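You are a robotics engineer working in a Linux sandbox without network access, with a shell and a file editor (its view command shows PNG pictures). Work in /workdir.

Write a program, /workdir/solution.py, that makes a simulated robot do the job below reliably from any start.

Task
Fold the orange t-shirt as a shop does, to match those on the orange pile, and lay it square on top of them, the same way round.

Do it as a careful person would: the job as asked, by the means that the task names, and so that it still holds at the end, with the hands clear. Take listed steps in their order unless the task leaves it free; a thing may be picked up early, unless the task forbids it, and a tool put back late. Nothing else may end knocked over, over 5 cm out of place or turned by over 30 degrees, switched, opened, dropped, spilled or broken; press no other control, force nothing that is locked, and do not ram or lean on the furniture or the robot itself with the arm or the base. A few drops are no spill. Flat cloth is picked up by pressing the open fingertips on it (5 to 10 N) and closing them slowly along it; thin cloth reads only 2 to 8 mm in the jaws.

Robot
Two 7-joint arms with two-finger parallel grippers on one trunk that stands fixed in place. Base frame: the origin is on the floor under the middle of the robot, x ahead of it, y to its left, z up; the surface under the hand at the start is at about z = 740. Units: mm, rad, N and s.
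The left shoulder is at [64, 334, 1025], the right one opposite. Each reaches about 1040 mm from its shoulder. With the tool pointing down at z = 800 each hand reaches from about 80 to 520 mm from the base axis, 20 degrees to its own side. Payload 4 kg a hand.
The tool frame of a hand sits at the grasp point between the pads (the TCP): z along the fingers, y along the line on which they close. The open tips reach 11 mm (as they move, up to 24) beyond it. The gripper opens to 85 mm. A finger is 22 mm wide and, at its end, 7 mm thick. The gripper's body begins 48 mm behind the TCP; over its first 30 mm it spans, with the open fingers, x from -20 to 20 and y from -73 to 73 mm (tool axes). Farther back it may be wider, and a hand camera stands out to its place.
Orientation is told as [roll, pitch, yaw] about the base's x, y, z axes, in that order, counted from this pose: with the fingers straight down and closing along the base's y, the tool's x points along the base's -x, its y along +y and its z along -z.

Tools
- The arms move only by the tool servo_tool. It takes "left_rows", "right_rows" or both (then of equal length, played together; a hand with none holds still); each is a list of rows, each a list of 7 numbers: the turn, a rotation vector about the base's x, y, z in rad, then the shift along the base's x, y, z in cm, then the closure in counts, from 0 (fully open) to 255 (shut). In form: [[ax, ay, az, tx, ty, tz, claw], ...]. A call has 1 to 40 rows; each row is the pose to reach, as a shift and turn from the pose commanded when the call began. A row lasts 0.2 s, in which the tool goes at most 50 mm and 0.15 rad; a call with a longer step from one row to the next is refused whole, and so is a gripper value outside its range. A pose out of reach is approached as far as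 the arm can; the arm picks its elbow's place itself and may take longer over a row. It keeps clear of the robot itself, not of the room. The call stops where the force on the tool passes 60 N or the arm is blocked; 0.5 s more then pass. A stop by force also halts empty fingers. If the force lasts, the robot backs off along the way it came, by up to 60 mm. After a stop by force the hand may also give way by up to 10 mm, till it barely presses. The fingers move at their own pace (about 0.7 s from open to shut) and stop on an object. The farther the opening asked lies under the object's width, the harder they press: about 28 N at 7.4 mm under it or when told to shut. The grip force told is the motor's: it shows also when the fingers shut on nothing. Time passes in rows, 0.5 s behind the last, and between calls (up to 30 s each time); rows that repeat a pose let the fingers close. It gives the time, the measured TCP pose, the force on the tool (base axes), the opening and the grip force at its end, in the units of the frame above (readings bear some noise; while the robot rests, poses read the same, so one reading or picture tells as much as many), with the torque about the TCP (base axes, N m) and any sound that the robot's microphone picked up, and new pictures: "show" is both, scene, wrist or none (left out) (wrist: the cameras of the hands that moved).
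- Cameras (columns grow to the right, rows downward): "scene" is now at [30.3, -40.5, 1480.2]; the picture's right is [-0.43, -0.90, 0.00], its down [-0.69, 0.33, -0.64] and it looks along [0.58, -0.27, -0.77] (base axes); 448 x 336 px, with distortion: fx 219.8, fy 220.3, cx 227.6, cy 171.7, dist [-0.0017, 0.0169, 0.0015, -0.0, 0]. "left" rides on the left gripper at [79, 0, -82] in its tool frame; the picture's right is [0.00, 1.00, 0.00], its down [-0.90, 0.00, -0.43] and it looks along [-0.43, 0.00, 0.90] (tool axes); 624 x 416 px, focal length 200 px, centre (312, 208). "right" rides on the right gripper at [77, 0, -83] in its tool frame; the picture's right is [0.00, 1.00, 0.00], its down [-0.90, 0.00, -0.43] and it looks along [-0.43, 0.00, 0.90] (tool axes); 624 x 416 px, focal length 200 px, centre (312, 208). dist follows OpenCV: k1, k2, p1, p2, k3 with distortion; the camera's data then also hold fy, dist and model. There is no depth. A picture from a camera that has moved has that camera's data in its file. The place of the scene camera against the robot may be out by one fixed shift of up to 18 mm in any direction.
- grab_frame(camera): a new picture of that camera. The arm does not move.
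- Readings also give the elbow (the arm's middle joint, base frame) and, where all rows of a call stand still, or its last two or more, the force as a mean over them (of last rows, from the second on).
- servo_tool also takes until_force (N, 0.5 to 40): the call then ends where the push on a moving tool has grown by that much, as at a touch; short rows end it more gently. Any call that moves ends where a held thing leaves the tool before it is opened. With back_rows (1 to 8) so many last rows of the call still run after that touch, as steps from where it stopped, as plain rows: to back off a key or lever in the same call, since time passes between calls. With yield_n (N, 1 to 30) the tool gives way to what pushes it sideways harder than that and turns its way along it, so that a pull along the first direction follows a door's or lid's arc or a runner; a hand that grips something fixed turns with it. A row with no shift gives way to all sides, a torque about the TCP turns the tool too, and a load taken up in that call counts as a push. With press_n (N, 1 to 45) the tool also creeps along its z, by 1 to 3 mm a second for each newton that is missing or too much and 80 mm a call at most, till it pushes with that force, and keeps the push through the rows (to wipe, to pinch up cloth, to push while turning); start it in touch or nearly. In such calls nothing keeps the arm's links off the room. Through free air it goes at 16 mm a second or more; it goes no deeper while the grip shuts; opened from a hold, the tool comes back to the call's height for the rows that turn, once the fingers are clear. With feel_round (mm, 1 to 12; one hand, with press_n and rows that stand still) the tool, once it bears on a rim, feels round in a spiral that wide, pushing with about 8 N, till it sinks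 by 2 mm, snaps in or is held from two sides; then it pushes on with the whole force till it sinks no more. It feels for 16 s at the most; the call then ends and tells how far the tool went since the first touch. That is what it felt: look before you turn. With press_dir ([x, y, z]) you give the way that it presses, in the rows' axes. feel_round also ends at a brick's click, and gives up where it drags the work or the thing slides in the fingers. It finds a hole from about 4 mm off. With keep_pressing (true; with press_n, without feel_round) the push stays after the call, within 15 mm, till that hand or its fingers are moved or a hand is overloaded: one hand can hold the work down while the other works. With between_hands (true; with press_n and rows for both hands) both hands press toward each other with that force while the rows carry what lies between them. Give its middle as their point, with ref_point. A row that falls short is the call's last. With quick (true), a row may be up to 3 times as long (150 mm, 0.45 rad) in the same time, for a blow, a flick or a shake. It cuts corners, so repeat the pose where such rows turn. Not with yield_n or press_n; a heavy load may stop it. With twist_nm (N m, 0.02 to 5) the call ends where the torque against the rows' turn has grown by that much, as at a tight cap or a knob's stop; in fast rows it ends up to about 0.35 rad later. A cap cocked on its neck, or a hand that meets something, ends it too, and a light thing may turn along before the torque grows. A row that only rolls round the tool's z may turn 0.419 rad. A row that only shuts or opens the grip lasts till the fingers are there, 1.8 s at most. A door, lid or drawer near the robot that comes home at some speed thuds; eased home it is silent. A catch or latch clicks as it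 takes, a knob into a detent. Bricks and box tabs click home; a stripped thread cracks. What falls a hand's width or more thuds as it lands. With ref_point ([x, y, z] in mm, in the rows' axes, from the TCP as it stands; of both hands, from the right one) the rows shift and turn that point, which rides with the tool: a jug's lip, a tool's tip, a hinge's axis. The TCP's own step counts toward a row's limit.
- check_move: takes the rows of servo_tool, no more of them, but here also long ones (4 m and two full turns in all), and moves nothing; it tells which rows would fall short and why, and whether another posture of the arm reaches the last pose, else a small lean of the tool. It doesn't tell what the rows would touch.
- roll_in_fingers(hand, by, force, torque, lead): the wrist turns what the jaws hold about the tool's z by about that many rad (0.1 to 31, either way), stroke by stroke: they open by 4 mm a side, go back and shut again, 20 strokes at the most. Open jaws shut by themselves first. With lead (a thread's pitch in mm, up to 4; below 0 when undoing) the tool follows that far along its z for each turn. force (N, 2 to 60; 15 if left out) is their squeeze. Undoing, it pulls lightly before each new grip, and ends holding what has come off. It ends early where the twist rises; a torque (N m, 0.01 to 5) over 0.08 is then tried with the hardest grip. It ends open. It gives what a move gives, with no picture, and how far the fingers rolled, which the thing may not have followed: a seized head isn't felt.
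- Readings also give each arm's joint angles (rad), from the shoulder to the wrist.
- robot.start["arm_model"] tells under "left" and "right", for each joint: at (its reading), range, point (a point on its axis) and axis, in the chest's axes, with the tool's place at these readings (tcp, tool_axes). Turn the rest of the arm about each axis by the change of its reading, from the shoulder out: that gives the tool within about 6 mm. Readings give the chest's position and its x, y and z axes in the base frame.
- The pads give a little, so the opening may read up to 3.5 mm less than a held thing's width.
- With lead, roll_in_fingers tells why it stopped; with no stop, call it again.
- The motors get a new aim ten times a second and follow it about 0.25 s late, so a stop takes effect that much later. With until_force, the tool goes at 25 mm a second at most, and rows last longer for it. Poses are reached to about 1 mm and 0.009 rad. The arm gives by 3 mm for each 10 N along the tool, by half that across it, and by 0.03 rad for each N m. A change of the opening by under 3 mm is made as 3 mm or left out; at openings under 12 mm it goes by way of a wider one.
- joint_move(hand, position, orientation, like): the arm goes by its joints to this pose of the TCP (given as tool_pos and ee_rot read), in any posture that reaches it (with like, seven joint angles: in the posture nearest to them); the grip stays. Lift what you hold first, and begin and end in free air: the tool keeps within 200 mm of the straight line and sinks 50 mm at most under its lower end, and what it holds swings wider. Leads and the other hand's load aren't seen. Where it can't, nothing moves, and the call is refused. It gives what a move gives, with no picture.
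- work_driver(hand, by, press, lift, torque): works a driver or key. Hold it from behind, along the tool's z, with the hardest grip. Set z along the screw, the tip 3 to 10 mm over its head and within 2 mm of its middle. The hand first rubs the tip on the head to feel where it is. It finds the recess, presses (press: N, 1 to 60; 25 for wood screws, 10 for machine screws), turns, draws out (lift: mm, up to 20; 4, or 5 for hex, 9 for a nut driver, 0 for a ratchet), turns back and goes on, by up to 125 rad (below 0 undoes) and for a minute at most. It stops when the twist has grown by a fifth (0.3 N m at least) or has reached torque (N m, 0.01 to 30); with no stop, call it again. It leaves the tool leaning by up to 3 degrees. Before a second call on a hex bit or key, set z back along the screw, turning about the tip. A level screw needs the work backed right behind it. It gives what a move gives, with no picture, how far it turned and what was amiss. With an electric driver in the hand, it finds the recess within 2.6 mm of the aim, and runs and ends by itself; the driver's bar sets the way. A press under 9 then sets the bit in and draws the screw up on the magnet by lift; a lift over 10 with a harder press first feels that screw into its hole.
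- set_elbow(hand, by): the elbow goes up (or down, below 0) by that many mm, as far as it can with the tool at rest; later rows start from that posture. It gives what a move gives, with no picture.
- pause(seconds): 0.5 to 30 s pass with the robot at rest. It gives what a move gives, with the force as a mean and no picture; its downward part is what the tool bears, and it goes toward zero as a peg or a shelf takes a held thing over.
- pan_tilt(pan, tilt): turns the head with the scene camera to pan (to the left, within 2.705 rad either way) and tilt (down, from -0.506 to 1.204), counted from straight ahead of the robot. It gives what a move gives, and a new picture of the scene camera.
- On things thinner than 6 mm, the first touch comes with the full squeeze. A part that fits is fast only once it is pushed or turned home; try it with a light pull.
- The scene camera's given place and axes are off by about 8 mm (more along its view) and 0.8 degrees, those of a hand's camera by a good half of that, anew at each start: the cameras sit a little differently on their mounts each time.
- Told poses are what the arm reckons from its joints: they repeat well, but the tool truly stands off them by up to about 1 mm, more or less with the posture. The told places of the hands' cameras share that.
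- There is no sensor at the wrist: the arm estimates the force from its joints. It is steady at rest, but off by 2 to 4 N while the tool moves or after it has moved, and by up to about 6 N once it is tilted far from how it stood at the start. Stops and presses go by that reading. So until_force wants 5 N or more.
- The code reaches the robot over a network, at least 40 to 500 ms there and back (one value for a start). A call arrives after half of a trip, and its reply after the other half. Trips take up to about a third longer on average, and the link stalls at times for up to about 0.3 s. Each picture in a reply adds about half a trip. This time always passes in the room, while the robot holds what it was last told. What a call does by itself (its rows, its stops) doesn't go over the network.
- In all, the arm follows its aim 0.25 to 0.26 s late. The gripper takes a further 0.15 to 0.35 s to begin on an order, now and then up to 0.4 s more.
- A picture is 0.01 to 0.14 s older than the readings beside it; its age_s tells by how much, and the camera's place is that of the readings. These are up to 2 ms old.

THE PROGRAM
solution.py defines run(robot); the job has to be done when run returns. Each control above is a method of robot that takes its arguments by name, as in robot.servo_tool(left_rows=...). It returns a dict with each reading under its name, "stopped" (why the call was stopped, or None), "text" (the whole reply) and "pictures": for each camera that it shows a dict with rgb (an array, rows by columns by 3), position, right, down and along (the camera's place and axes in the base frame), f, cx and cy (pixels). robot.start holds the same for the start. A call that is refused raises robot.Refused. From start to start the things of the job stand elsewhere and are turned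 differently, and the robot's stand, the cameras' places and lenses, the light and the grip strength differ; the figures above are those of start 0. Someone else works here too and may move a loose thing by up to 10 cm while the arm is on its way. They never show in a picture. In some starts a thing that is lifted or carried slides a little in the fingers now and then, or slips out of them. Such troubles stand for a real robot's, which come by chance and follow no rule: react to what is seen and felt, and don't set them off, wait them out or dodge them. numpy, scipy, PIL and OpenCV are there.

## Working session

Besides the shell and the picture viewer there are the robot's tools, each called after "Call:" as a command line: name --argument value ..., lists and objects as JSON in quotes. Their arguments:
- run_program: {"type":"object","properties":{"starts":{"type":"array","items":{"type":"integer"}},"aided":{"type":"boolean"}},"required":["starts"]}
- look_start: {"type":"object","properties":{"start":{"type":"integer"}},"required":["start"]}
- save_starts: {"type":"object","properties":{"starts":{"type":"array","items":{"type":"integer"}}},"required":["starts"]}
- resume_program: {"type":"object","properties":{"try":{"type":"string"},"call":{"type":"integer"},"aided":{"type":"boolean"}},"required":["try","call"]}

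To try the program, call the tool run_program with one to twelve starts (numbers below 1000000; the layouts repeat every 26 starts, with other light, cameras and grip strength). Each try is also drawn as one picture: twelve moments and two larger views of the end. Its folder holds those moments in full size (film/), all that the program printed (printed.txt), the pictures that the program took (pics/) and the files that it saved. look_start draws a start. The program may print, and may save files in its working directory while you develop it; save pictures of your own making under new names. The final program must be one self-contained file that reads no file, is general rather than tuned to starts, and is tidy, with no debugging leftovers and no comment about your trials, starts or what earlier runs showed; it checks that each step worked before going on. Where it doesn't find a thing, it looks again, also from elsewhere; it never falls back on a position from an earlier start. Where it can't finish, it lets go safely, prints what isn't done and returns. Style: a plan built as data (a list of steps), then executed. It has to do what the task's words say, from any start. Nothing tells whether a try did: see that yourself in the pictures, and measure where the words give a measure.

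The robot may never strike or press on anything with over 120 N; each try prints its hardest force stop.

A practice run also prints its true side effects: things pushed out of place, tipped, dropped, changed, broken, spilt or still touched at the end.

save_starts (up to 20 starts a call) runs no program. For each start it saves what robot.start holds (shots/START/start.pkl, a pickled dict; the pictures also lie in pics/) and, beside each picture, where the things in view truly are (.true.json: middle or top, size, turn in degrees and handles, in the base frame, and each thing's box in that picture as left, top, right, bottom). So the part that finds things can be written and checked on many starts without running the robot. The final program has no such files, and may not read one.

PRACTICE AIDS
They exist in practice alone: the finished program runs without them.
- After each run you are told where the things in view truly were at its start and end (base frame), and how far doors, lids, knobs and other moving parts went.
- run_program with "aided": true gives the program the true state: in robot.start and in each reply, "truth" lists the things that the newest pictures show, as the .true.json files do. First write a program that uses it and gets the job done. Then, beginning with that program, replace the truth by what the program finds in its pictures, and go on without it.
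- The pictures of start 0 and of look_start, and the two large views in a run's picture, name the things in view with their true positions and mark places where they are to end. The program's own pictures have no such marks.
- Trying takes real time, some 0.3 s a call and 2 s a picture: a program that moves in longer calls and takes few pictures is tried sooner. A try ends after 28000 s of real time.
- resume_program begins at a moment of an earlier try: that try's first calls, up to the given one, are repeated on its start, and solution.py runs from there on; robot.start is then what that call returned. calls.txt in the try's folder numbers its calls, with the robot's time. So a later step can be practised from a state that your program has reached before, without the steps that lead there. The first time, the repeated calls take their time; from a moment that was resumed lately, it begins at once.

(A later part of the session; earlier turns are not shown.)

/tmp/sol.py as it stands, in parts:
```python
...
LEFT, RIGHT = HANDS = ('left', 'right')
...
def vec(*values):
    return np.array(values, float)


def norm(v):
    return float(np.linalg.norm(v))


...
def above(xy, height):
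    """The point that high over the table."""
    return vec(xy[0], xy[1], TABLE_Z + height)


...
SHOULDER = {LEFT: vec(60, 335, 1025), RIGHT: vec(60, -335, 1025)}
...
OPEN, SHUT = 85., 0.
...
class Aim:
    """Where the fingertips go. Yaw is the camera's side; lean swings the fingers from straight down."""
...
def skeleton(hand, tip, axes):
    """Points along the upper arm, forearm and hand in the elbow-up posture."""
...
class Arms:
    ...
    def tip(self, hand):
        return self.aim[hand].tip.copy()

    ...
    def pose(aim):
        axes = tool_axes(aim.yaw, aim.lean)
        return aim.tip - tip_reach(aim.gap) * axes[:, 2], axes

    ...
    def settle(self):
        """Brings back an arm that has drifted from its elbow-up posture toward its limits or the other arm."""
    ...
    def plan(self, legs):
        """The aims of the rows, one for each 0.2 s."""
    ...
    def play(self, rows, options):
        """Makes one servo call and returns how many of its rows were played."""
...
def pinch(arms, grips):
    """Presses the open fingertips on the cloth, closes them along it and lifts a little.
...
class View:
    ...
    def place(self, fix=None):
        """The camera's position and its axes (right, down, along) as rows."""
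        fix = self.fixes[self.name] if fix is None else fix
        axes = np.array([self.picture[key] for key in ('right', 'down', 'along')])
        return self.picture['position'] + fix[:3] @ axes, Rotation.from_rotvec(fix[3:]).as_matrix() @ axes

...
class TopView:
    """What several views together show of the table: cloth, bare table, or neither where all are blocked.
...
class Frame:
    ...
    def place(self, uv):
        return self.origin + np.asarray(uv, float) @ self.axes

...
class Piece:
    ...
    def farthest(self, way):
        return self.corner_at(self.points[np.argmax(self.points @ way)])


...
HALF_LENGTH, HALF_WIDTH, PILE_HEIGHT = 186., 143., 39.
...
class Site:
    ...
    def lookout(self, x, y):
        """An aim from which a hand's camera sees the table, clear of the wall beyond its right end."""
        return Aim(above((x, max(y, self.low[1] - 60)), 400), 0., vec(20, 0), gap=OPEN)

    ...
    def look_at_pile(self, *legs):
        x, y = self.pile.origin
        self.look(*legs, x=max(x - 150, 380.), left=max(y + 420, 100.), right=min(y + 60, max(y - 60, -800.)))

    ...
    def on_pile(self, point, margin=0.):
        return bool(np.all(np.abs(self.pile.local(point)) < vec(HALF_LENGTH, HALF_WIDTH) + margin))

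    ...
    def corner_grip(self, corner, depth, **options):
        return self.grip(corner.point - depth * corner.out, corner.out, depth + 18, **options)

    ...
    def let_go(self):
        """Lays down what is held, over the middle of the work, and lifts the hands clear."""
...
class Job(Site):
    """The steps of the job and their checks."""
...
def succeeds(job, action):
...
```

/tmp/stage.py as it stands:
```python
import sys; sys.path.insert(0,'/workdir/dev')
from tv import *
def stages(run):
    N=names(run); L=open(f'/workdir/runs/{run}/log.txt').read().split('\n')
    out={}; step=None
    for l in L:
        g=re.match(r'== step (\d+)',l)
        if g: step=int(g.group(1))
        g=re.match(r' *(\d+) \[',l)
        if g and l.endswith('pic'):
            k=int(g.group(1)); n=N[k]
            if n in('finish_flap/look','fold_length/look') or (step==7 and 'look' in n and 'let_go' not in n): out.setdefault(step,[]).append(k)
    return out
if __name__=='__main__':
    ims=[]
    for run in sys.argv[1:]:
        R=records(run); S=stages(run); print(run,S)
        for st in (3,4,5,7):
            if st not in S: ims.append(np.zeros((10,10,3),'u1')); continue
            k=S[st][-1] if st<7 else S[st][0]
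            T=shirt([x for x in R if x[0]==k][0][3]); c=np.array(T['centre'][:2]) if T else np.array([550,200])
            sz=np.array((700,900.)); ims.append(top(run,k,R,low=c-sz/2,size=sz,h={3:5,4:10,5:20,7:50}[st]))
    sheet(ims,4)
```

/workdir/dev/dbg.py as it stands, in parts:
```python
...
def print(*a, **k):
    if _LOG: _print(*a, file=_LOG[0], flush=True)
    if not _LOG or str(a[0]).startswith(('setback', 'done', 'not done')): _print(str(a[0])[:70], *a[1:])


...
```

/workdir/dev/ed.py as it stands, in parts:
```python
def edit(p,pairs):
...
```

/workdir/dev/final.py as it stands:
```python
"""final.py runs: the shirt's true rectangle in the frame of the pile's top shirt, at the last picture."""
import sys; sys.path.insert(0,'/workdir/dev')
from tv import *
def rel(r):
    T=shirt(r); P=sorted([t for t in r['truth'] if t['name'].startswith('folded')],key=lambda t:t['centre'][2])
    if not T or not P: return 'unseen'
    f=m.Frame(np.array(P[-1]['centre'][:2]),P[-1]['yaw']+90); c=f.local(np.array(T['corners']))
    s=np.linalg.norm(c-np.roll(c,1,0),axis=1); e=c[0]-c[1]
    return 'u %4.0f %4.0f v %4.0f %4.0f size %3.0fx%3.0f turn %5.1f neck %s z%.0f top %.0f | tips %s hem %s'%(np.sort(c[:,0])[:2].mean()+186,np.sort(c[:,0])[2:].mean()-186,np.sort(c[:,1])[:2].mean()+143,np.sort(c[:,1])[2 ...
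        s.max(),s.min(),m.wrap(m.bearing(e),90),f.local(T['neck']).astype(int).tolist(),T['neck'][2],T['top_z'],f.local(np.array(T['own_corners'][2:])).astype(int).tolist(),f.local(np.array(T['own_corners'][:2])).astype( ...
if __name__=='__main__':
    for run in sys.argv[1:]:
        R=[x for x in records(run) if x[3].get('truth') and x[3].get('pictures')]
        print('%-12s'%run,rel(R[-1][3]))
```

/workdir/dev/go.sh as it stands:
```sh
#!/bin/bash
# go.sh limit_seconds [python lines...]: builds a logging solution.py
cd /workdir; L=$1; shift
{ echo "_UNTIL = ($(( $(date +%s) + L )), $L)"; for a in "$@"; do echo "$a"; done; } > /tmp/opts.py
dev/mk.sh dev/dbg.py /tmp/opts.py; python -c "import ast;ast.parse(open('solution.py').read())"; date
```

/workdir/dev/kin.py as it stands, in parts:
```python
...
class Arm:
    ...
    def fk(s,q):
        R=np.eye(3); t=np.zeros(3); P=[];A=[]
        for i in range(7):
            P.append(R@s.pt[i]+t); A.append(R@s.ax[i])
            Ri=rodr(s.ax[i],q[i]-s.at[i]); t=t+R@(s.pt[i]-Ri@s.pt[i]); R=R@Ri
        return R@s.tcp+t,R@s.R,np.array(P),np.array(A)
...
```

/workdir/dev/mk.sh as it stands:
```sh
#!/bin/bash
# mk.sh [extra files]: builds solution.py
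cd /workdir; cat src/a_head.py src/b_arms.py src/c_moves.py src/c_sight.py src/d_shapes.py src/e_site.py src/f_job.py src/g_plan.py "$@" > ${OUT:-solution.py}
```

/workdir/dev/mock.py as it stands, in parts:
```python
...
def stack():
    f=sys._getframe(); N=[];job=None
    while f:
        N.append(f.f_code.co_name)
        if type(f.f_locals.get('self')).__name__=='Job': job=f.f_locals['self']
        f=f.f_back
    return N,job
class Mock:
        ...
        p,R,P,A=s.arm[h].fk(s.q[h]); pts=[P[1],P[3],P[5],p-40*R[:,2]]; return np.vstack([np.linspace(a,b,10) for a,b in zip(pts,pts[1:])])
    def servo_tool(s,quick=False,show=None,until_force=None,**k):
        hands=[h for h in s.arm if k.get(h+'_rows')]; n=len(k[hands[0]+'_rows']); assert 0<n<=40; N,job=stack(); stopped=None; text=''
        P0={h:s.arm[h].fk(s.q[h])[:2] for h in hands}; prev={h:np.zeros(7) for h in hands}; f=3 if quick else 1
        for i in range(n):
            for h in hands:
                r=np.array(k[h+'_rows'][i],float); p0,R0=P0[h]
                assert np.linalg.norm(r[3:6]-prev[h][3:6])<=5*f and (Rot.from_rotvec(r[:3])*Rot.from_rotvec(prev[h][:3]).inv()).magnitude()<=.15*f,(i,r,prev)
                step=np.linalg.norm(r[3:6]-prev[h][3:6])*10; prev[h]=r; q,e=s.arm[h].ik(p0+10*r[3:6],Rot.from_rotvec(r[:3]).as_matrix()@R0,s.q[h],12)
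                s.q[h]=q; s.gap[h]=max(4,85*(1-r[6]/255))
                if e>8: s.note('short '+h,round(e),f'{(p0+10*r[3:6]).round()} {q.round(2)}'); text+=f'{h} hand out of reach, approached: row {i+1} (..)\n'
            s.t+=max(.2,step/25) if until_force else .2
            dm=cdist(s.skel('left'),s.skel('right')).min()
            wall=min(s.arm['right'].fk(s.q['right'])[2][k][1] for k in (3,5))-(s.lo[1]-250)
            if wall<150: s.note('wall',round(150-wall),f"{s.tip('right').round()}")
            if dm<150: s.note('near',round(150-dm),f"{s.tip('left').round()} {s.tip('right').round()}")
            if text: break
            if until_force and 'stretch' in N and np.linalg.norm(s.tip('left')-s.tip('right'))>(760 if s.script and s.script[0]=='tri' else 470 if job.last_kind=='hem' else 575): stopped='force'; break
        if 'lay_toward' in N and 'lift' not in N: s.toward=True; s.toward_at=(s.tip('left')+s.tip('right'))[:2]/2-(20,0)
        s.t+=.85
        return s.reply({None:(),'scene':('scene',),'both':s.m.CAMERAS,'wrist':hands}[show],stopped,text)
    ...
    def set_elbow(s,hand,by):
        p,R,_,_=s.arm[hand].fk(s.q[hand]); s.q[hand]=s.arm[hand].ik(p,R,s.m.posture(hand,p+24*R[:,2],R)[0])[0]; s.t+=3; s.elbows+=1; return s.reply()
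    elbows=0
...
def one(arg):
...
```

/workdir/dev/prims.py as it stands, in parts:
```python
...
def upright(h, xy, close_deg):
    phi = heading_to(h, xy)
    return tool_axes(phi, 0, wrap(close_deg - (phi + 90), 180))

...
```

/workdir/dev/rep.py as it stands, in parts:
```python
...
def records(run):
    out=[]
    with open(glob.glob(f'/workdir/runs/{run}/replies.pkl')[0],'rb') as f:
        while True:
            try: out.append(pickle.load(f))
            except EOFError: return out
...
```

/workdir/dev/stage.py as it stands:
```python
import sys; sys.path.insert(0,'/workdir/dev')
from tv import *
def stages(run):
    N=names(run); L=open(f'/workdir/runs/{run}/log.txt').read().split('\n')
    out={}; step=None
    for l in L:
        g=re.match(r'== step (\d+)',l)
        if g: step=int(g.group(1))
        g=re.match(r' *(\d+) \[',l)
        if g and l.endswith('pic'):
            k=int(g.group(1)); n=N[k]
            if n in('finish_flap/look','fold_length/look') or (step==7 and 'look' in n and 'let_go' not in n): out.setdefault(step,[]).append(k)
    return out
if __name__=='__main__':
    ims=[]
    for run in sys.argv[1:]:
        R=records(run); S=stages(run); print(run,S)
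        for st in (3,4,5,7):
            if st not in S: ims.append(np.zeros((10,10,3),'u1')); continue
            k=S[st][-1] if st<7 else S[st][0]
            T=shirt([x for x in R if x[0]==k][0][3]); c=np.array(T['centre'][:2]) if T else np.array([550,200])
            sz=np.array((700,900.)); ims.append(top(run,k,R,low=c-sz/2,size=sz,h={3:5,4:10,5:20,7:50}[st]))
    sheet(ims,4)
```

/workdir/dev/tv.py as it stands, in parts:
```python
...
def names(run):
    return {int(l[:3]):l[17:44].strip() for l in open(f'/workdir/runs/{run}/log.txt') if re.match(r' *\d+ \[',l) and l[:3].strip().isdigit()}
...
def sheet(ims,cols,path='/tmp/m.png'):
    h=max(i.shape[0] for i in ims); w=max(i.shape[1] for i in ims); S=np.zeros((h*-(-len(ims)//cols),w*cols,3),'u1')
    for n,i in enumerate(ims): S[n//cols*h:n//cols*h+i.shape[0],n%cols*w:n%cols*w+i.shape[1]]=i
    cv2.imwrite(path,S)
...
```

```bash
cd /workdir; cat dev/ed.py; python - <<'E'
import sys; sys.path.insert(0,'dev')
from ed import edit
edit('b_arms',[
("""        self.holding = set()
        self.aim = {}
""","""        self.holding = set()
        self.wall = -math.inf
        self.aim = {}
"""),
("""        \"\"\"Brings back an arm that has drifted from its elbow-up posture toward its limits or the other arm.\"\"\"
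""","""        \"\"\"Brings back an arm that has drifted from its elbow-up posture toward its limits, the other arm or the wall.\"\"\"
"""),
("""            sunk = skeleton(hand, aim.tip, axes)[3, 2] - self.reading[hand + '_elbow'][2]
""","""            elbow, upright = self.reading[hand + '_elbow'], skeleton(hand, aim.tip, axes)[3]
            sunk = upright[2] - elbow[2]
"""),
("""            elif sunk > 15:
                self.reading = self.robot.set_elbow(hand=hand, by=float(sunk))
""","""            elif sunk > 15 or elbow[1] < min(self.wall + 190, upright[1] - 25):
                self.reading = self.robot.set_elbow(hand=hand, by=float(max(sunk, 0) + 15))
"""),
("""        goals = {hand: aims[-1] for hand, aims in rows.items()}
        while True:
            count = len(next(iter(rows.values())))
            done = self.play({hand: aims[:40] for hand, aims in rows.items()},
                             {name: value for name, value in options.items() if name != 'show' or count <= 40})
""","""        goals = {hand: aims[-1] for hand, aims in rows.items()}
        while True:
            count, size = len(next(iter(rows.values()))), self.safe_rows(rows)
            done = self.play({hand: aims[:size] for hand, aims in rows.items()},
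                             {name: value for name, value in options.items() if name != 'show' or count <= size})
"""),
("""            if done < min(count, 40):
                setbacks += 1
                self.settle()
                rows = self.plan(""","""            self.settle()
            if done < min(count, size):
                setbacks += 1
                rows = self.plan("""),
("""    def move(self, *legs, slack=22., **options):
""","""    def safe_rows(self, rows):
        \"\"\"How many rows one call may play before the right elbow, which swings out as the wrist moves, could near the wall.\"\"\"
        if RIGHT not in rows:
            return 40
        wrists = np.array([skeleton(RIGHT, aim.tip, self.pose(aim)[1])[7] for aim in [self.aim[RIGHT]] + rows[RIGHT][:40]])
        travel = np.cumsum(np.linalg.norm(np.diff(wrists, axis=0), axis=1))
        room = self.reading['right_elbow'][1] - self.wall - 110
        return 40 if room > 200 or travel[-1] < 3 * room else max(2, int(np.searchsorted(travel, 3 * room)))

    def move(self, *legs, slack=22., **options):
"""),
])
edit('f_job',[("""        self.low, self.high = low + 15, high - 15
""","""        self.low, self.high = low + 15, high - 15
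        self.arms.wall = low[1] - WALL_GAP
"""),("PILE_DISTANCE = 265.\n","PILE_DISTANCE = 265.\nWALL_GAP = 250.\n")])
edit('e_site',[("x=max(x - 150, 380.)","x=max(x - 80, 380.)")])
E
sed -i 's/s.q\[hand\]=s.arm\[hand\].ik(p,R,s.m.posture(hand,p+24\*R\[:,2\],R)\[0\])\[0\]; s.t+=3/s.q[hand]=s.arm[hand].ik(p,R,s.m.posture(hand,p+24*R[:,2],R)[0])[0]; s.t+=3/' dev/mock.py
sed -i 's/    def servo_tool(s,quick=False,show=None,until_force=None,\*\*k):/    calls=0\n    def servo_tool(s,quick=False,show=None,until_force=None,**k):\n        s.calls+=1/; s/elbows %d'"'"'%(k.t,time.process_time()-t0,k.elbows)/elbows %d calls %d'"'"'%(k.t,time.process_time()-t0,k.elbows,k.calls)/' dev/mock.py
OUT=/tmp/sol.py dev/mk.sh; export OMP_NUM_THREADS=1; (python dev/mock.py 4 8 > /tmp/a.txt 2>&1 &  python dev/mock.py 17 0 > /tmp/b.txt 2>&1; wait); cat /tmp/a.txt /tmp/b.txt
```

```text
def edit(p,pairs):
    p='/workdir/src/'+p+'.py'; s=open(p).read()
    for a,b in pairs:
        if isinstance(a,tuple):
            i=s.index(a[0]); j=s.index(a[1],i) if a[1] else len(s); s=s[:i]+b+s[j:]
        else:
            assert a in s,(p,a); s=s.replace(a,b)
    open(p,'w').write(s)
== layout 4 (417, 88)
done
   sim 256 s, cpu 15 s, elbows 8 calls 92 [None, '-90.0 -5', '-90.0 -14']
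   MOCK make_room/push_pile/slide_pile/look_at_pile/look wall 2 [ 383. -172. 1128.]
   MOCK open_out/hang wall 0 [ 422. -272. 1128.]
   MOCK turn_pile/disturb_pile/look_at_pile/look wall 70 [ 384. -171. 1127.]
   MOCK turn_pile/carry_pile/slide_pile wall 9 [ 394. -185. 1105.]
   MOCK  wall 14 [ 404. -265.  791.]
   MOCK look_at_pile/look wall 35 [ 404. -300.  797.]
   MOCK put_pile_back/push_pile/slide_pile wall 20 [ 410. -261.  736.]
== layout 8 (416, -112)
done
   sim 247 s, cpu 15 s, elbows 4 calls 74 [None, '-90.0 -6', '-90.0 -14']
== layout 17 (516, -13)
done
   sim 249 s, cpu 15 s, elbows 5 calls 81 [None, '-90.0 -5', '-90.0 -14']
   MOCK pinch near 8 [632. 113. 815.] [412. 115. 817.]
   MOCK look_at_pile/look wall 7 [ 400. -355.  797.]
== layout 0 (466, -762)
done
   sim 239 s, cpu 14 s, elbows 5 calls 68 [None, '-90.0 -6', '-90.0 -14']
   MOCK turn_pile/carry_pile/slide_pile/look_at_pile/look near 2 [ 342. -211.  732.] [ 703. -211.  734.]
   MOCK put_pile_back/straighten_pile/carry_pile/slide_pile near 1 [ 341. -212.  815.] [ 702. -211.  817.]
```

```bash
cd /workdir; cat > /tmp/w.py <<'E'
import sys; sys.path.insert(0,'/workdir/dev')
import mock, numpy as np
o=mock.Mock.servo_tool
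def st(s,**k):
    a=s.arm['right'].fk(s.q['right'])[2]; r=o(s,**k); N,_=mock.stack(); b=s.arm['right'].fk(s.q['right'])[2]
    if 'right_rows' in k and b[3][1]<-365: print([x for x in N if x not in('stack','st','play','move')][:3],len(k['right_rows']),a[3].round(),b[3].round(),'wrist',a[5].round(),b[5].round())
    return r
mock.Mock.servo_tool=st
mock.one('4')
E
OMP_NUM_THREADS=1 python /tmp/w.py
```

```text
== layout 4 (417, 88)
['look', 'look_at_pile', 'disturb_pile'] 5 [ 102. -120. 1387.] [  78. -420. 1435.] wrist [ 311.  108. 1445.] [ 269. -171. 1441.]
['look', 'look_at_pile', 'succeeds'] 6 [ 258. -364. 1394.] [ 206. -380. 1416.] wrist [ 404. -312. 1121.] [ 404. -352. 1174.]
['slide_pile', 'push_pile', 'put_pile_back'] 5 [ 273. -351. 1387.] [ 322. -370. 1351.] wrist [ 421. -364. 1110.] [ 421. -364. 1053.]
done
   sim 256 s, cpu 15 s, elbows 8 calls 92 [None, '-90.0 -5', '-90.0 -14']
   MOCK make_room/push_pile/slide_pile/look_at_pile/look/st wall 2 [ 383. -172. 1128.]
   MOCK open_out/hang/st wall 0 [ 422. -272. 1128.]
   MOCK turn_pile/disturb_pile/look_at_pile/look/st wall 70 [ 384. -171. 1127.]
   MOCK turn_pile/carry_pile/slide_pile/st wall 9 [ 394. -185. 1105.]
   MOCK st wall 14 [ 404. -265.  791.]
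   MOCK look_at_pile/look/st wall 35 [ 404. -300.  797.]
   MOCK put_pile_back/push_pile/slide_pile/st wall 20 [ 410. -261.  736.]
```

```bash
cd /workdir; python - <<'E'
import sys; sys.path.insert(0,'dev')
from ed import edit
edit('b_arms',[
("""        if RIGHT not in rows:
            return 40
""","""        if RIGHT not in rows or self.wall < SHOULDER[RIGHT][1] - 380:
            return 40
"""),
("""        return 40 if room > 200 or travel[-1] < 3 * room else max(2, int(np.searchsorted(travel, 3 * room)))
""","""        return int(np.searchsorted(travel, max(.8 * room, 130.))) or 1
"""),
])
E
OUT=/tmp/sol.py dev/mk.sh; export OMP_NUM_THREADS=1; (python dev/mock.py 4 8 > /tmp/a.txt 2>&1 &  python dev/mock.py 17 6 > /tmp/b.txt 2>&1; wait); cat /tmp/a.txt /tmp/b.txt
```

```text
== layout 4 (417, 88)
done
   sim 336 s, cpu 16 s, elbows 10 calls 179 [None, '-90.0 -5', '-90.0 -14']
   MOCK make_room/push_pile/slide_pile/look_at_pile/look wall 2 [ 383. -172. 1128.]
   MOCK open_out/hang wall 0 [ 422. -272. 1128.]
   MOCK turn_pile/disturb_pile/look_at_pile/look wall 68 [ 382. -173. 1126.]
   MOCK turn_pile/carry_pile/slide_pile wall 11 [ 392. -187. 1104.]
   MOCK look_at_pile/look wall 11 [ 398. -314.  889.]
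   MOCK put_pile_back/push_pile/slide_pile wall 20 [ 407. -268.  884.]
== layout 8 (416, -112)
done
   sim 310 s, cpu 15 s, elbows 8 calls 142 [None, '-90.0 -6', '-90.0 -14']
   MOCK pinch near 22 [632. 116. 815.] [411. 117. 816.]
   MOCK  near 9 [632. 126. 787.] [400. 124. 788.]
== layout 17 (516, -13)
done
   sim 328 s, cpu 16 s, elbows 6 calls 169 [None, '-90.0 -5', '-90.0 -14']
== layout 6 (566, -63)
done
   sim 298 s, cpu 17 s, elbows 6 calls 142 [None, '-90.0 -6', '-90.0 -14']
```

```bash
cd /workdir; sed -i "s/if 'right_rows' in k and b\[3\]\[1\]<-365/if 'right_rows' in k and ('disturb_pile' in N or b[3][1]<-365)/" /tmp/w.py; OMP_NUM_THREADS=1 python /tmp/w.py | head -20
```

```text
== layout 4 (417, 88)
['look', 'look_at_pile', 'disturb_pile'] 4 [ 164. -157. 1394.] [ 117. -246. 1433.] wrist [ 311.  117. 1441.] [ 271.   28. 1441.]
['look', 'look_at_pile', 'disturb_pile'] 3 [ 104. -129. 1392.] [  67. -338. 1445.] wrist [ 309.  104. 1443.] [ 277. -104. 1441.]
['look', 'look_at_pile', 'disturb_pile'] 2 [  67. -338. 1445.] [  70. -418. 1436.] wrist [ 277. -104. 1441.] [ 267. -173. 1440.]
done
   sim 336 s, cpu 16 s, elbows 10 calls 179 [None, '-90.0 -5', '-90.0 -14']
   MOCK make_room/push_pile/slide_pile/look_at_pile/look/st wall 2 [ 383. -172. 1128.]
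   MOCK open_out/hang/st wall 0 [ 422. -272. 1128.]
   MOCK turn_pile/disturb_pile/look_at_pile/look/st wall 68 [ 382. -173. 1126.]
   MOCK turn_pile/carry_pile/slide_pile/st wall 11 [ 392. -187. 1104.]
   MOCK look_at_pile/look/st wall 11 [ 398. -314.  889.]
   MOCK put_pile_back/push_pile/slide_pile/st wall 20 [ 407. -268.  884.]
```

```bash
cd /workdir; python - <<'E'
import sys; sys.path.insert(0,'dev')
from ed import edit
edit('b_arms',[
("""        if RIGHT not in rows or self.wall < SHOULDER[RIGHT][1] - 380:
            return 40
""","""        if not any(self.cramped(aim.tip[1]) for aim in rows.get(RIGHT, [])):
            return 40
"""),
("""    def safe_rows(self, rows):
""","""    def cramped(self, y):
        \"\"\"Whether the right arm works near the wall with its hand at that y.\"\"\"
        return max(y, SHOULDER[RIGHT][1]) < self.wall + 360

    def safe_rows(self, rows):
"""),
])
edit('e_site',[("""        return Aim(above((x, max(y, self.low[1] - 60)), 400), 0., vec(20, 0), gap=OPEN)
""","""        return Aim(above((max(x, 470.) if self.arms.cramped(y) else x, max(y, self.low[1] - 60)), 400), 0., vec(20, 0), gap=OPEN)
""")])
E
OUT=/tmp/sol.py dev/mk.sh; export OMP_NUM_THREADS=1; (python dev/mock.py 4 8 > /tmp/a.txt 2>&1 &  python dev/mock.py 17 6 > /tmp/b.txt 2>&1; wait); cat /tmp/a.txt /tmp/b.txt
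```

```text
== layout 4 (417, 88)
done
   sim 272 s, cpu 16 s, elbows 9 calls 107 [None, '-90.0 -5', '-90.0 -14']
   MOCK turn_pile/carry_pile/slide_pile wall 7 [ 465. -282.  732.]
   MOCK pinch near 3 [632. 168. 816.] [411. 169. 817.]
   MOCK look_at_pile/look wall 7 [ 401. -310.  891.]
   MOCK put_pile_back/push_pile/slide_pile wall 21 [ 409. -261.  736.]
== layout 8 (416, -112)
done
   sim 247 s, cpu 17 s, elbows 4 calls 74 [None, '-90.0 -6', '-90.0 -14']
== layout 17 (516, -13)
done
   sim 279 s, cpu 17 s, elbows 7 calls 109 [None, '-90.0 -5', '-90.0 -14']
== layout 6 (566, -63)
done
   sim 264 s, cpu 17 s, elbows 5 calls 97 [None, '-90.0 -5', '-90.0 -14']
```

```bash
cd /workdir; python - <<'E'
import sys; sys.path.insert(0,'dev')
from ed import edit
edit('f_job',[
("""    def make_room(self):
        if self.pile.origin[1]""","""    def clear_pile(self):
        \"\"\"Takes the shirt off the pile again, where it has come to lie on it badly.\"\"\"
        arms, pile = self.arms, self.pile
        self.look_at_pile()
        pieces = TopView(self.views, self.low - 60, self.high + 60, (8., 20.)).pieces(15000.)
        if len(pieces) == 1:
            end = pieces[0].farthest(Y)
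            grip = self.grip(pile.place((100, 0)), Y, 60.) if self.on_pile(end.point, 80.) else self.corner_grip(end, 32.)
            arms.move({RIGHT: self.lookout(470, grip.point[1] - 480)}, slack=200.)
            pinch(arms, {LEFT: grip})
            y = min(pile.origin[1] + 680, self.high[1] - 200)
            arms.move({LEFT: [Aim(above(grip.point + 80 * Y, 450)), Aim(above((520, y), 700)), Aim(above((540, y), 100))]}, slack=80.)
            self.let_go()
        self.pile_height = PILE_HEIGHT

    def make_room(self):
        if self.pile_height > PILE_HEIGHT:
            self.clear_pile()
        if self.pile.origin[1]"""),
("""        arms.move({'speed': 150, **legs})
        self.pile_height = 1.5 * PILE_HEIGHT
""","""        self.pile_height = 1.5 * PILE_HEIGHT
        arms.move({'speed': 150, **legs})
"""),
])
edit('g_plan',[("""    if undone and job.home:
        succeeds(job, Job.put_pile_back)
""","""    if undone and job.home and not succeeds(job, Job.put_pile_back):
        succeeds(job, Job.let_go)
""")])
E
cat > /tmp/j.py <<'E'
import sys; sys.path.insert(0,'/workdir/dev')
from tv import *
for run in sorted(os.listdir('/workdir/runs')):
    if run[:3] not in('026','027'): continue
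    R=records(run); N=names(run); lastP={}; lastS=None; out=[]; touched=False; pin=False
    for k,name,kw,r in R:
        n=N.get(k,'')
        if 'slide_pile' in n or 'stack' in n: touched=True
        if 'pinch' in n: pin=True
        if not r.get('pictures') or not r.get('truth'): continue
        for t in r['truth']:
            c=np.array(t['centre'][:2]) if 'centre' in t else None
            if t['name'].startswith('folded'):
                z=round(t['centre'][2]/10)
                if z in lastP and not touched and np.linalg.norm(c-lastP[z])>8: out.append(('pile',k,n,(c-lastP[z]).round().tolist()))
                lastP[z]=c
            elif 'neck' in t:
                if lastS is not None and not pin and np.linalg.norm(c-lastS)>8: out.append(('shirt',k,n,(c-lastS).round().tolist()))
                lastS=c
        touched=False
    print(run,out)
E
python /tmp/j.py; grep -il "someone\|moved" runs/02[67]*/*.txt | head
```

```text
026_start0 []
026_start12 []
026_start13 []
026_start17 []
026_start19 []
026_start20 []
026_start21 []
026_start3 []
026_start4 []
026_start6 []
026_start7 []
026_start8 []
027_start0 []
027_start12 []
027_start13 []
027_start17 []
027_start19 []
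027_start20 []
027_start21 []
027_start3 []
027_start4 []
027_start6 []
027_start7 []
027_start8 []
```

```bash
cd /workdir; python - <<'E'
import re
s=open('dev/stage.py').read()
s=s.replace("('finish_flap/look','fold_length/look') or (step==7","('finish_flap/look','fold_length/look','fold_sleeve/look') or (step==8")
s=s.replace("for st in (3,4,5,7):","for st in (3,4,5,6,8):").replace("if st<7 else","if st<8 else").replace("h={3:5,4:10,5:20,7:50}","h={3:5,4:5,5:10,6:20,8:50}").replace("sheet(ims,4)","sheet(ims,5)")
open('dev/stage.py','w').write(s)
E
cat > dev/opt2.py <<'E'
MOST_MISHAPS = 6
E
OUT=/tmp/sol.py dev/mk.sh; export OMP_NUM_THREADS=1; (python dev/mock.py 3 > /tmp/a.txt 2>&1 &  python dev/mock.py 20 > /tmp/b.txt 2>&1; wait); cat /tmp/a.txt /tmp/b.txt; dev/go.sh 4500 "$(cat dev/opt2.py)"; cp -r src /tmp/src_028
```

```text
== layout 3 (616, -613)
done
   sim 223 s, cpu 15 s, elbows 5 calls 68 [None, '-90.0 -6', '-90.0 -14']
   MOCK fold_length/pinch near 13 [ 440. -202.  817.] [ 680. -201.  814.]
   MOCK turn_pile/carry_pile/slide_pile/look_at_pile/look near 11 [ 382. -214.  732.] [ 743. -213.  734.]
   MOCK put_pile_back/straighten_pile/carry_pile/slide_pile near 16 [ 383. -214.  815.] [ 745. -214.  817.]
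== layout 20 (416, -912)
done
   sim 250 s, cpu 15 s, elbows 8 calls 68 [None, '-90.0 -6', '-90.0 -14']
   MOCK fold_length/pinch near 3 [ 391. -390.  819.] [ 640. -395.  816.]
   MOCK put_pile_back/straighten_pile/carry_pile/slide_pile near 22 [ 342. -272.  816.] [ 700. -265.  814.]
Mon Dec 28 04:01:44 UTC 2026
```

Call:
run_program --starts '[30,43,29,46,1,2,5,9,11,14,15,25]' --aided true

```text
start 30: the program ran to its end; ended at 292 s after 104 calls; force stops 0; side effects: none; picture: runs/028_start30/film.png
truly, at the start (base frame, mm): orange t-shirt middle [420.0, 573.0, 781.0], its own corners (two of the hem, then the upper outer ends) [[278.0, 563.0, 742.0], [414.0, 590.0, 741.0], [369.0, 470.0, 743.0], [327.0, 620.0, 741.0]], the middle of its top edge [554.0, 617.0, 749.0], 13% lying open; folded orange t-shirt middle [417.0, 88.0, 769.0], turned -89.0 degrees; folded orange t-shirt middle [422.0, 92.0, 749.0], turned -91.0 degrees
truly, at the end (base frame, mm): orange t-shirt middle [590.0, 438.0, 751.0], its own corners (two of the hem, then the upper outer ends) [[491.0, 753.0, 751.0], [577.0, 795.0, 747.0], [746.0, 255.0, 760.0], [584.0, 250.0, 758.0]], the middle of its top edge [649.0, 191.0, 744.0], 49% lying open; folded orange t-shirt middle [416.0, 92.0, 769.0], turned -89.0 degrees; folded orange t-shirt middle [418.0, 93.0, 749.0], turned -90.0 degrees
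setback: the sides are not folded in straight
setback: the near corner of the hem is not in sight
setback: the near corner of the hem is not in sight
setback: the near corner of the hem is not in sight
setback: the near corner of the hem is not in sight
setback: the near corner of the hem is not in sight
setback: the near corner of the hem is not in sight
setback: the pile is not where it was slid
not done: fold in the near side; fold the collar half over; set the pi

start 43: the program ran to its end; ended at 362 s after 127 calls; force stops 0; side effects: none; picture: runs/028_start43/film.png
truly, at the start (base frame, mm): orange t-shirt middle [487.0, 498.0, 781.0], its own corners (two of the hem, then the upper outer ends) [[350.0, 536.0, 742.0], [486.0, 516.0, 741.0], [404.0, 418.0, 743.0], [415.0, 574.0, 741.0]], the middle of its top edge [627.0, 494.0, 749.0], 13% lying open; folded orange t-shirt middle [516.0, -13.0, 769.0], turned -89.0 degrees; folded orange t-shirt middle [522.0, -8.0, 749.0], turned -91.0 degrees
truly, at the end (base frame, mm): orange t-shirt middle [486.0, -7.0, 792.0], its own corners (two of the hem, then the upper outer ends) [[599.0, 56.0, 789.0], [619.0, -65.0, 786.0], [558.0, -103.0, 805.0], [479.0, 37.0, 785.0]], the middle of its top edge [678.0, 23.0, 781.0], 30% lying open; folded orange t-shirt middle [509.0, -11.0, 769.0], turned -88.0 degrees; folded orange t-shirt middle [510.0, -10.0, 749.0], turned -90.0 degrees
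done

start 29: the program ran to its end; ended at 457 s after 137 calls; force stops 0; side effects: none; picture: runs/028_start29/film.png
truly, at the start (base frame, mm): orange t-shirt middle [611.0, -128.0, 781.0], its own corners (two of the hem, then the upper outer ends) [[469.0, -143.0, 742.0], [604.0, -111.0, 741.0], [564.0, -233.0, 743.0], [516.0, -84.0, 741.0]], the middle of its top edge [743.0, -79.0, 749.0], 13% lying open; folded orange t-shirt middle [616.0, -613.0, 769.0], turned -89.0 degrees; folded orange t-shirt middle [622.0, -608.0, 749.0], turned -91.0 degrees
truly, at the end (base frame, mm): orange t-shirt middle [839.0, 134.0, 754.0], its own corners (two of the hem, then the upper outer ends) [[962.0, 522.0, 780.0], [921.0, 404.0, 774.0], [758.0, -132.0, 744.0], [693.0, 158.0, 741.0]], the middle of its top edge [798.0, -115.0, 742.0], 40% lying open
setback: the far side is not folded in straight
setback: the shirt is no longer in the hands
setback: the shirt does not lie flat
setback: the shirt is no longer in the hands
setback: the shirt does not lie flat
setback: the shirt is no longer in the hands

start 46: the program ran to its end; ended at 318 s after 84 calls; force stops 0; side effects: none; picture: runs/028_start46/film.png
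truly, at the start (base frame, mm): orange t-shirt middle [421.0, -482.0, 781.0], its own corners (two of the hem, then the upper outer ends) [[293.0, -419.0, 742.0], [424.0, -464.0, 741.0], [325.0, -546.0, 743.0], [363.0, -394.0, 741.0]], the middle of its top edge [558.0, -511.0, 749.0], 13% lying open; folded orange t-shirt middle [416.0, -912.0, 769.0], turned -89.0 degrees; folded orange t-shirt middle [422.0, -908.0, 749.0], turned -91.0 degrees
truly, at the end (base frame, mm): orange t-shirt middle [403.0, -908.0, 792.0], its own corners (two of the hem, then the upper outer ends) [[484.0, -899.0, 797.0], [509.0, -936.0, 785.0], [497.0, -1018.0, 811.0], [440.0, -844.0, 809.0]], the middle of its top edge [597.0, -898.0, 781.0], 30% lying open; folded orange t-shirt middle [419.0, -915.0, 769.0], turned -90.0 degrees; folded orange t-shirt middle [425.0, -917.0, 749.0], turned -91.0 degrees
setback: the right hand fell short of its place
done

start 1: the program ran to its end; ended at 473 s after 130 calls; force stops 0; side effects: cs pile was pushed out of place; cs tee is still touched; picture: runs/028_start1/film.png
truly, at the start (base frame, mm): orange t-shirt middle [539.0, -140.0, 781.0], its own corners (two of the hem, then the upper outer ends) [[408.0, -84.0, 742.0], [541.0, -122.0, 741.0], [446.0, -208.0, 743.0], [478.0, -55.0, 741.0]], the middle of its top edge [678.0, -162.0, 749.0], 13% lying open; folded orange t-shirt middle [466.0, -662.0, 769.0], turned -89.0 degrees; folded orange t-shirt middle [472.0, -658.0, 749.0], turned -91.0 degrees
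truly, at the end (base frame, mm): orange t-shirt middle [732.0, 228.0, 749.0], its own corners (two of the hem, then the upper outer ends) [[857.0, -95.0, 761.0], [644.0, -28.0, 746.0], [405.0, 351.0, 749.0], [823.0, 418.0, 751.0]], the middle of its top edge [713.0, 502.0, 742.0], 69% lying open; folded orange t-shirt middle [545.0, -249.0, 769.0], turned 0.0 degrees; folded orange t-shirt middle [547.0, -246.0, 749.0], turned -2.0 degrees
setback: the shirt does not lie square on the pile
setback: the shirt is not in sight

start 2: the program ran to its end; ended at 265 s after 78 calls; force stops 0; side effects: none; picture: runs/028_start2/film.png
truly, at the start (base frame, mm): orange t-shirt middle [518.0, -369.0, 781.0], its own corners (two of the hem, then the upper outer ends) [[411.0, -274.0, 742.0], [526.0, -352.0, 741.0], [408.0, -404.0, 743.0], [486.0, -268.0, 741.0]], the middle of its top edge [642.0, -433.0, 749.0], 13% lying open; folded orange t-shirt middle [516.0, -763.0, 769.0], turned -89.0 degrees; folded orange t-shirt middle [522.0, -758.0, 749.0], turned -91.0 degrees
truly, at the end (base frame, mm): orange t-shirt middle [493.0, -751.0, 790.0], its own corners (two of the hem, then the upper outer ends) [[600.0, -711.0, 802.0], [615.0, -788.0, 788.0], [539.0, -743.0, 802.0], [537.0, -750.0, 784.0]], the middle of its top edge [686.0, -758.0, 781.0], 30% lying open; folded orange t-shirt middle [516.0, -764.0, 769.0], turned -91.0 degrees; folded orange t-shirt middle [519.0, -765.0, 749.0], turned -91.0 degrees
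done

start 5: the program ran to its end; ended at 490 s after 129 calls; force stops 0; side effects: none; picture: runs/028_start5/film.png
truly, at the start (base frame, mm): orange t-shirt middle [593.0, -156.0, 781.0], its own corners (two of the hem, then the upper outer ends) [[472.0, -80.0, 742.0], [597.0, -138.0, 741.0], [490.0, -209.0, 743.0], [545.0, -62.0, 741.0]], the middle of its top edge [726.0, -199.0, 749.0], 13% lying open; folded orange t-shirt middle [516.0, -663.0, 769.0], turned -89.0 degrees; folded orange t-shirt middle [522.0, -658.0, 749.0], turned -91.0 degrees
truly, at the end (base frame, mm): orange t-shirt middle [505.0, -669.0, 791.0], its own corners (two of the hem, then the upper outer ends) [[615.0, -664.0, 788.0], [619.0, -703.0, 788.0], [511.0, -699.0, 784.0], [582.0, -555.0, 807.0]], the middle of its top edge [704.0, -651.0, 780.0], 31% lying open; folded orange t-shirt middle [520.0, -659.0, 769.0], turned -91.0 degrees; folded orange t-shirt middle [523.0, -663.0, 749.0], turned -91.0 degrees
setback: the folded shirt is not the size of those on the pile
setback: the sides are not folded in straight
done

start 9: the program ran to its end; ended at 511 s after 153 calls; force stops 0; side effects: cs pile was pushed out of place; picture: runs/028_start9/film.png
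truly, at the start (base frame, mm): orange t-shirt middle [540.0, 31.0, 781.0], its own corners (two of the hem, then the upper outer ends) [[403.0, 73.0, 742.0], [540.0, 49.0, 741.0], [455.0, -47.0, 743.0], [469.0, 109.0, 741.0]], the middle of its top edge [680.0, 24.0, 749.0], 13% lying open; folded orange t-shirt middle [466.0, -462.0, 769.0], turned -89.0 degrees; folded orange t-shirt middle [472.0, -458.0, 749.0], turned -91.0 degrees
truly, at the end (base frame, mm): orange t-shirt middle [537.0, 114.0, 750.0], its own corners (two of the hem, then the upper outer ends) [[492.0, 457.0, 747.0], [611.0, 466.0, 751.0], [593.0, -86.0, 745.0], [500.0, -18.0, 745.0]], the middle of its top edge [537.0, -178.0, 742.0], 51% lying open; folded orange t-shirt middle [468.0, -399.0, 769.0], turned -90.0 degrees; folded orange t-shirt middle [469.0, -400.0, 749.0], turned -89.0 degrees
setback: the shirt does not lie flat
setback: the shirt is no longer in the hands
setback: the shirt does not lie square on the pile
setback: the shirt is not in sight

start 11: the program ran to its end; ended at 313 s after 113 calls; force stops 0; side effects: none; picture: runs/028_start11/film.png
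truly, at the start (base frame, mm): orange t-shirt middle [521.0, 429.0, 781.0], its own corners (two of the hem, then the upper outer ends) [[395.0, 496.0, 742.0], [525.0, 447.0, 741.0], [423.0, 368.0, 743.0], [467.0, 519.0, 741.0]], the middle of its top edge [658.0, 396.0, 749.0], 13% lying open; folded orange t-shirt middle [466.0, -62.0, 769.0], turned -89.0 degrees; folded orange t-shirt middle [472.0, -58.0, 749.0], turned -91.0 degrees
truly, at the end (base frame, mm): orange t-shirt middle [442.0, -53.0, 792.0], its own corners (two of the hem, then the upper outer ends) [[541.0, -49.0, 786.0], [573.0, -129.0, 786.0], [493.0, -73.0, 784.0], [459.0, -56.0, 784.0]], the middle of its top edge [633.0, -15.0, 781.0], 30% lying open; folded orange t-shirt middle [462.0, -60.0, 769.0], turned -89.0 degrees; folded orange t-shirt middle [465.0, -59.0, 749.0], turned -90.0 degrees
done

start 14: the program ran to its end; ended at 448 s after 131 calls; force stops 1, the hardest at 60 N; side effects: cs pile was pushed out of place; cs tee is still touched; picture: runs/028_start14/film.png
truly, at the start (base frame, mm): orange t-shirt middle [479.0, -248.0, 781.0], its own corners (two of the hem, then the upper outer ends) [[337.0, -263.0, 742.0], [472.0, -231.0, 741.0], [431.0, -353.0, 743.0], [384.0, -204.0, 741.0]], the middle of its top edge [611.0, -199.0, 749.0], 13% lying open; folded orange t-shirt middle [416.0, -762.0, 769.0], turned -89.0 degrees; folded orange t-shirt middle [422.0, -758.0, 749.0], turned -91.0 degrees
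truly, at the end (base frame, mm): orange t-shirt middle [459.0, 349.0, 786.0], its own corners (two of the hem, then the upper outer ends) [[416.0, 206.0, 742.0], [558.0, 325.0, 742.0], [503.0, 559.0, 759.0], [368.0, 195.0, 741.0]], the middle of its top edge [527.0, 302.0, 775.0], 20% lying open; folded orange t-shirt middle [561.0, -236.0, 749.0], turned -2.0 degrees
setback: the shirt does not lie square on the pile
setback: the shirt is not in sight
setback: stopped in row 3 (right hand): the force on the tool passed i

start 15: the program ran to its end; ended at 271 s after 77 calls; force stops 0; side effects: none; picture: runs/028_start15/film.png
truly, at the start (base frame, mm): orange t-shirt middle [600.0, -373.0, 781.0], its own corners (two of the hem, then the upper outer ends) [[476.0, -302.0, 742.0], [604.0, -355.0, 741.0], [500.0, -430.0, 743.0], [548.0, -282.0, 741.0]], the middle of its top edge [735.0, -411.0, 749.0], 13% lying open; folded orange t-shirt middle [516.0, -813.0, 769.0], turned -89.0 degrees; folded orange t-shirt middle [522.0, -808.0, 749.0], turned -91.0 degrees
truly, at the end (base frame, mm): orange t-shirt middle [491.0, -819.0, 791.0], its own corners (two of the hem, then the upper outer ends) [[607.0, -798.0, 788.0], [617.0, -850.0, 785.0], [568.0, -928.0, 806.0], [534.0, -781.0, 788.0]], the middle of its top edge [672.0, -831.0, 781.0], 29% lying open; folded orange t-shirt middle [516.0, -811.0, 769.0], turned -91.0 degrees; folded orange t-shirt middle [520.0, -815.0, 749.0], turned -91.0 degrees
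done

start 25: the program ran to its end; ended at 277 s after 79 calls; force stops 0; side effects: none; picture: runs/028_start25/film.png
truly, at the start (base frame, mm): orange t-shirt middle [653.0, -336.0, 781.0], its own corners (two of the hem, then the upper outer ends) [[546.0, -242.0, 742.0], [661.0, -320.0, 741.0], [543.0, -372.0, 743.0], [621.0, -236.0, 741.0]], the middle of its top edge [778.0, -401.0, 749.0], 13% lying open
truly, at the end (base frame, mm): orange t-shirt middle [541.0, -747.0, 792.0], its own corners (two of the hem, then the upper outer ends) [[658.0, -698.0, 794.0], [661.0, -799.0, 784.0], [618.0, -803.0, 803.0], [537.0, -693.0, 788.0]], the middle of its top edge [733.0, -729.0, 781.0], 30% lying open; folded orange t-shirt middle [564.0, -762.0, 769.0], turned -91.0 degrees; folded orange t-shirt middle [569.0, -764.0, 749.0], turned -91.0 degrees
done
```

```bash
cd /workdir; R=$(ls runs | grep ^028); python dev/final.py $R; python dev/stage.py 028_start43 028_start46 028_start2 028_start5
```

```text
028_start1   u  358  526 v -204 -134 size 586x314 turn  -6.8 neck [750, -167] z742 top 868 | tips [[600, 140], [672, -274]] hem [[154, -313], [221, -97]]
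028_start11  u    9  -40 v   13    6 size 327x275 turn   0.8 neck [171, 42] z781 top 822 | tips [[30, -13], [-2, 4]] hem [[79, 9], [109, -70]]
028_start14  u  593  636 v  175  -28 size 430x 48 turn  -0.5 neck [559, 20] z775 top 950 | tips [[820, 32], [455, 181]] hem [[465, 132], [581, -11]]
028_start15  u    3  -50 v   -4  -13 size 336x275 turn  -6.8 neck [156, -17] z781 top 815 | tips [[54, -116], [17, 30]] hem [[90, 14], [101, -37]]
028_start2   u    7  -32 v    8    8 size 338x285 turn  -1.4 neck [169, 8] z781 top 815 | tips [[22, 21], [20, 14]] hem [[83, 54], [99, -22]]
028_start25  u    7  -34 v   22    4 size 336x267 turn  -1.3 neck [168, 35] z781 top 816 | tips [[54, -40], [-28, 68]] hem [[92, 65], [97, -35]]
028_start29  unseen
028_start30  u  218  109 v  258  549 size 640x235 turn  -9.4 neck [234, 94] z744 top 799 | tips [[332, 157], [170, 155]] hem [[86, 659], [173, 700]]
028_start43  u    6  -36 v    1   -1 size 331x278 turn   1.5 neck [170, 28] z781 top 819 | tips [[45, -93], [-28, 49]] hem [[92, 63], [108, -57]]
028_start46  u    8  -28 v    6   -2 size 343x276 turn  -0.3 neck [178, 17] z781 top 821 | tips [[78, -103], [20, 71]] hem [[65, 16], [90, -21]]
028_start5   u   14  -25 v   -9   -8 size 342x285 turn   2.1 neck [183, 11] z780 top 815 | tips [[-8, -40], [60, 105]] hem [[95, -3], [99, -42]]
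028_start9   unseen
028_start43 {3: [51], 4: [56], 5: [62], 6: [68], 8: [103]}
028_start46 {3: [29], 4: [33], 5: [39], 6: [44], 8: [72]}
028_start2 {3: [30], 4: [35], 5: [42], 6: [47], 8: [66]}
028_start5 {3: [32, 85], 4: [36, 89], 5: [42, 95], 6: [47, 100], 8: [117]}
```

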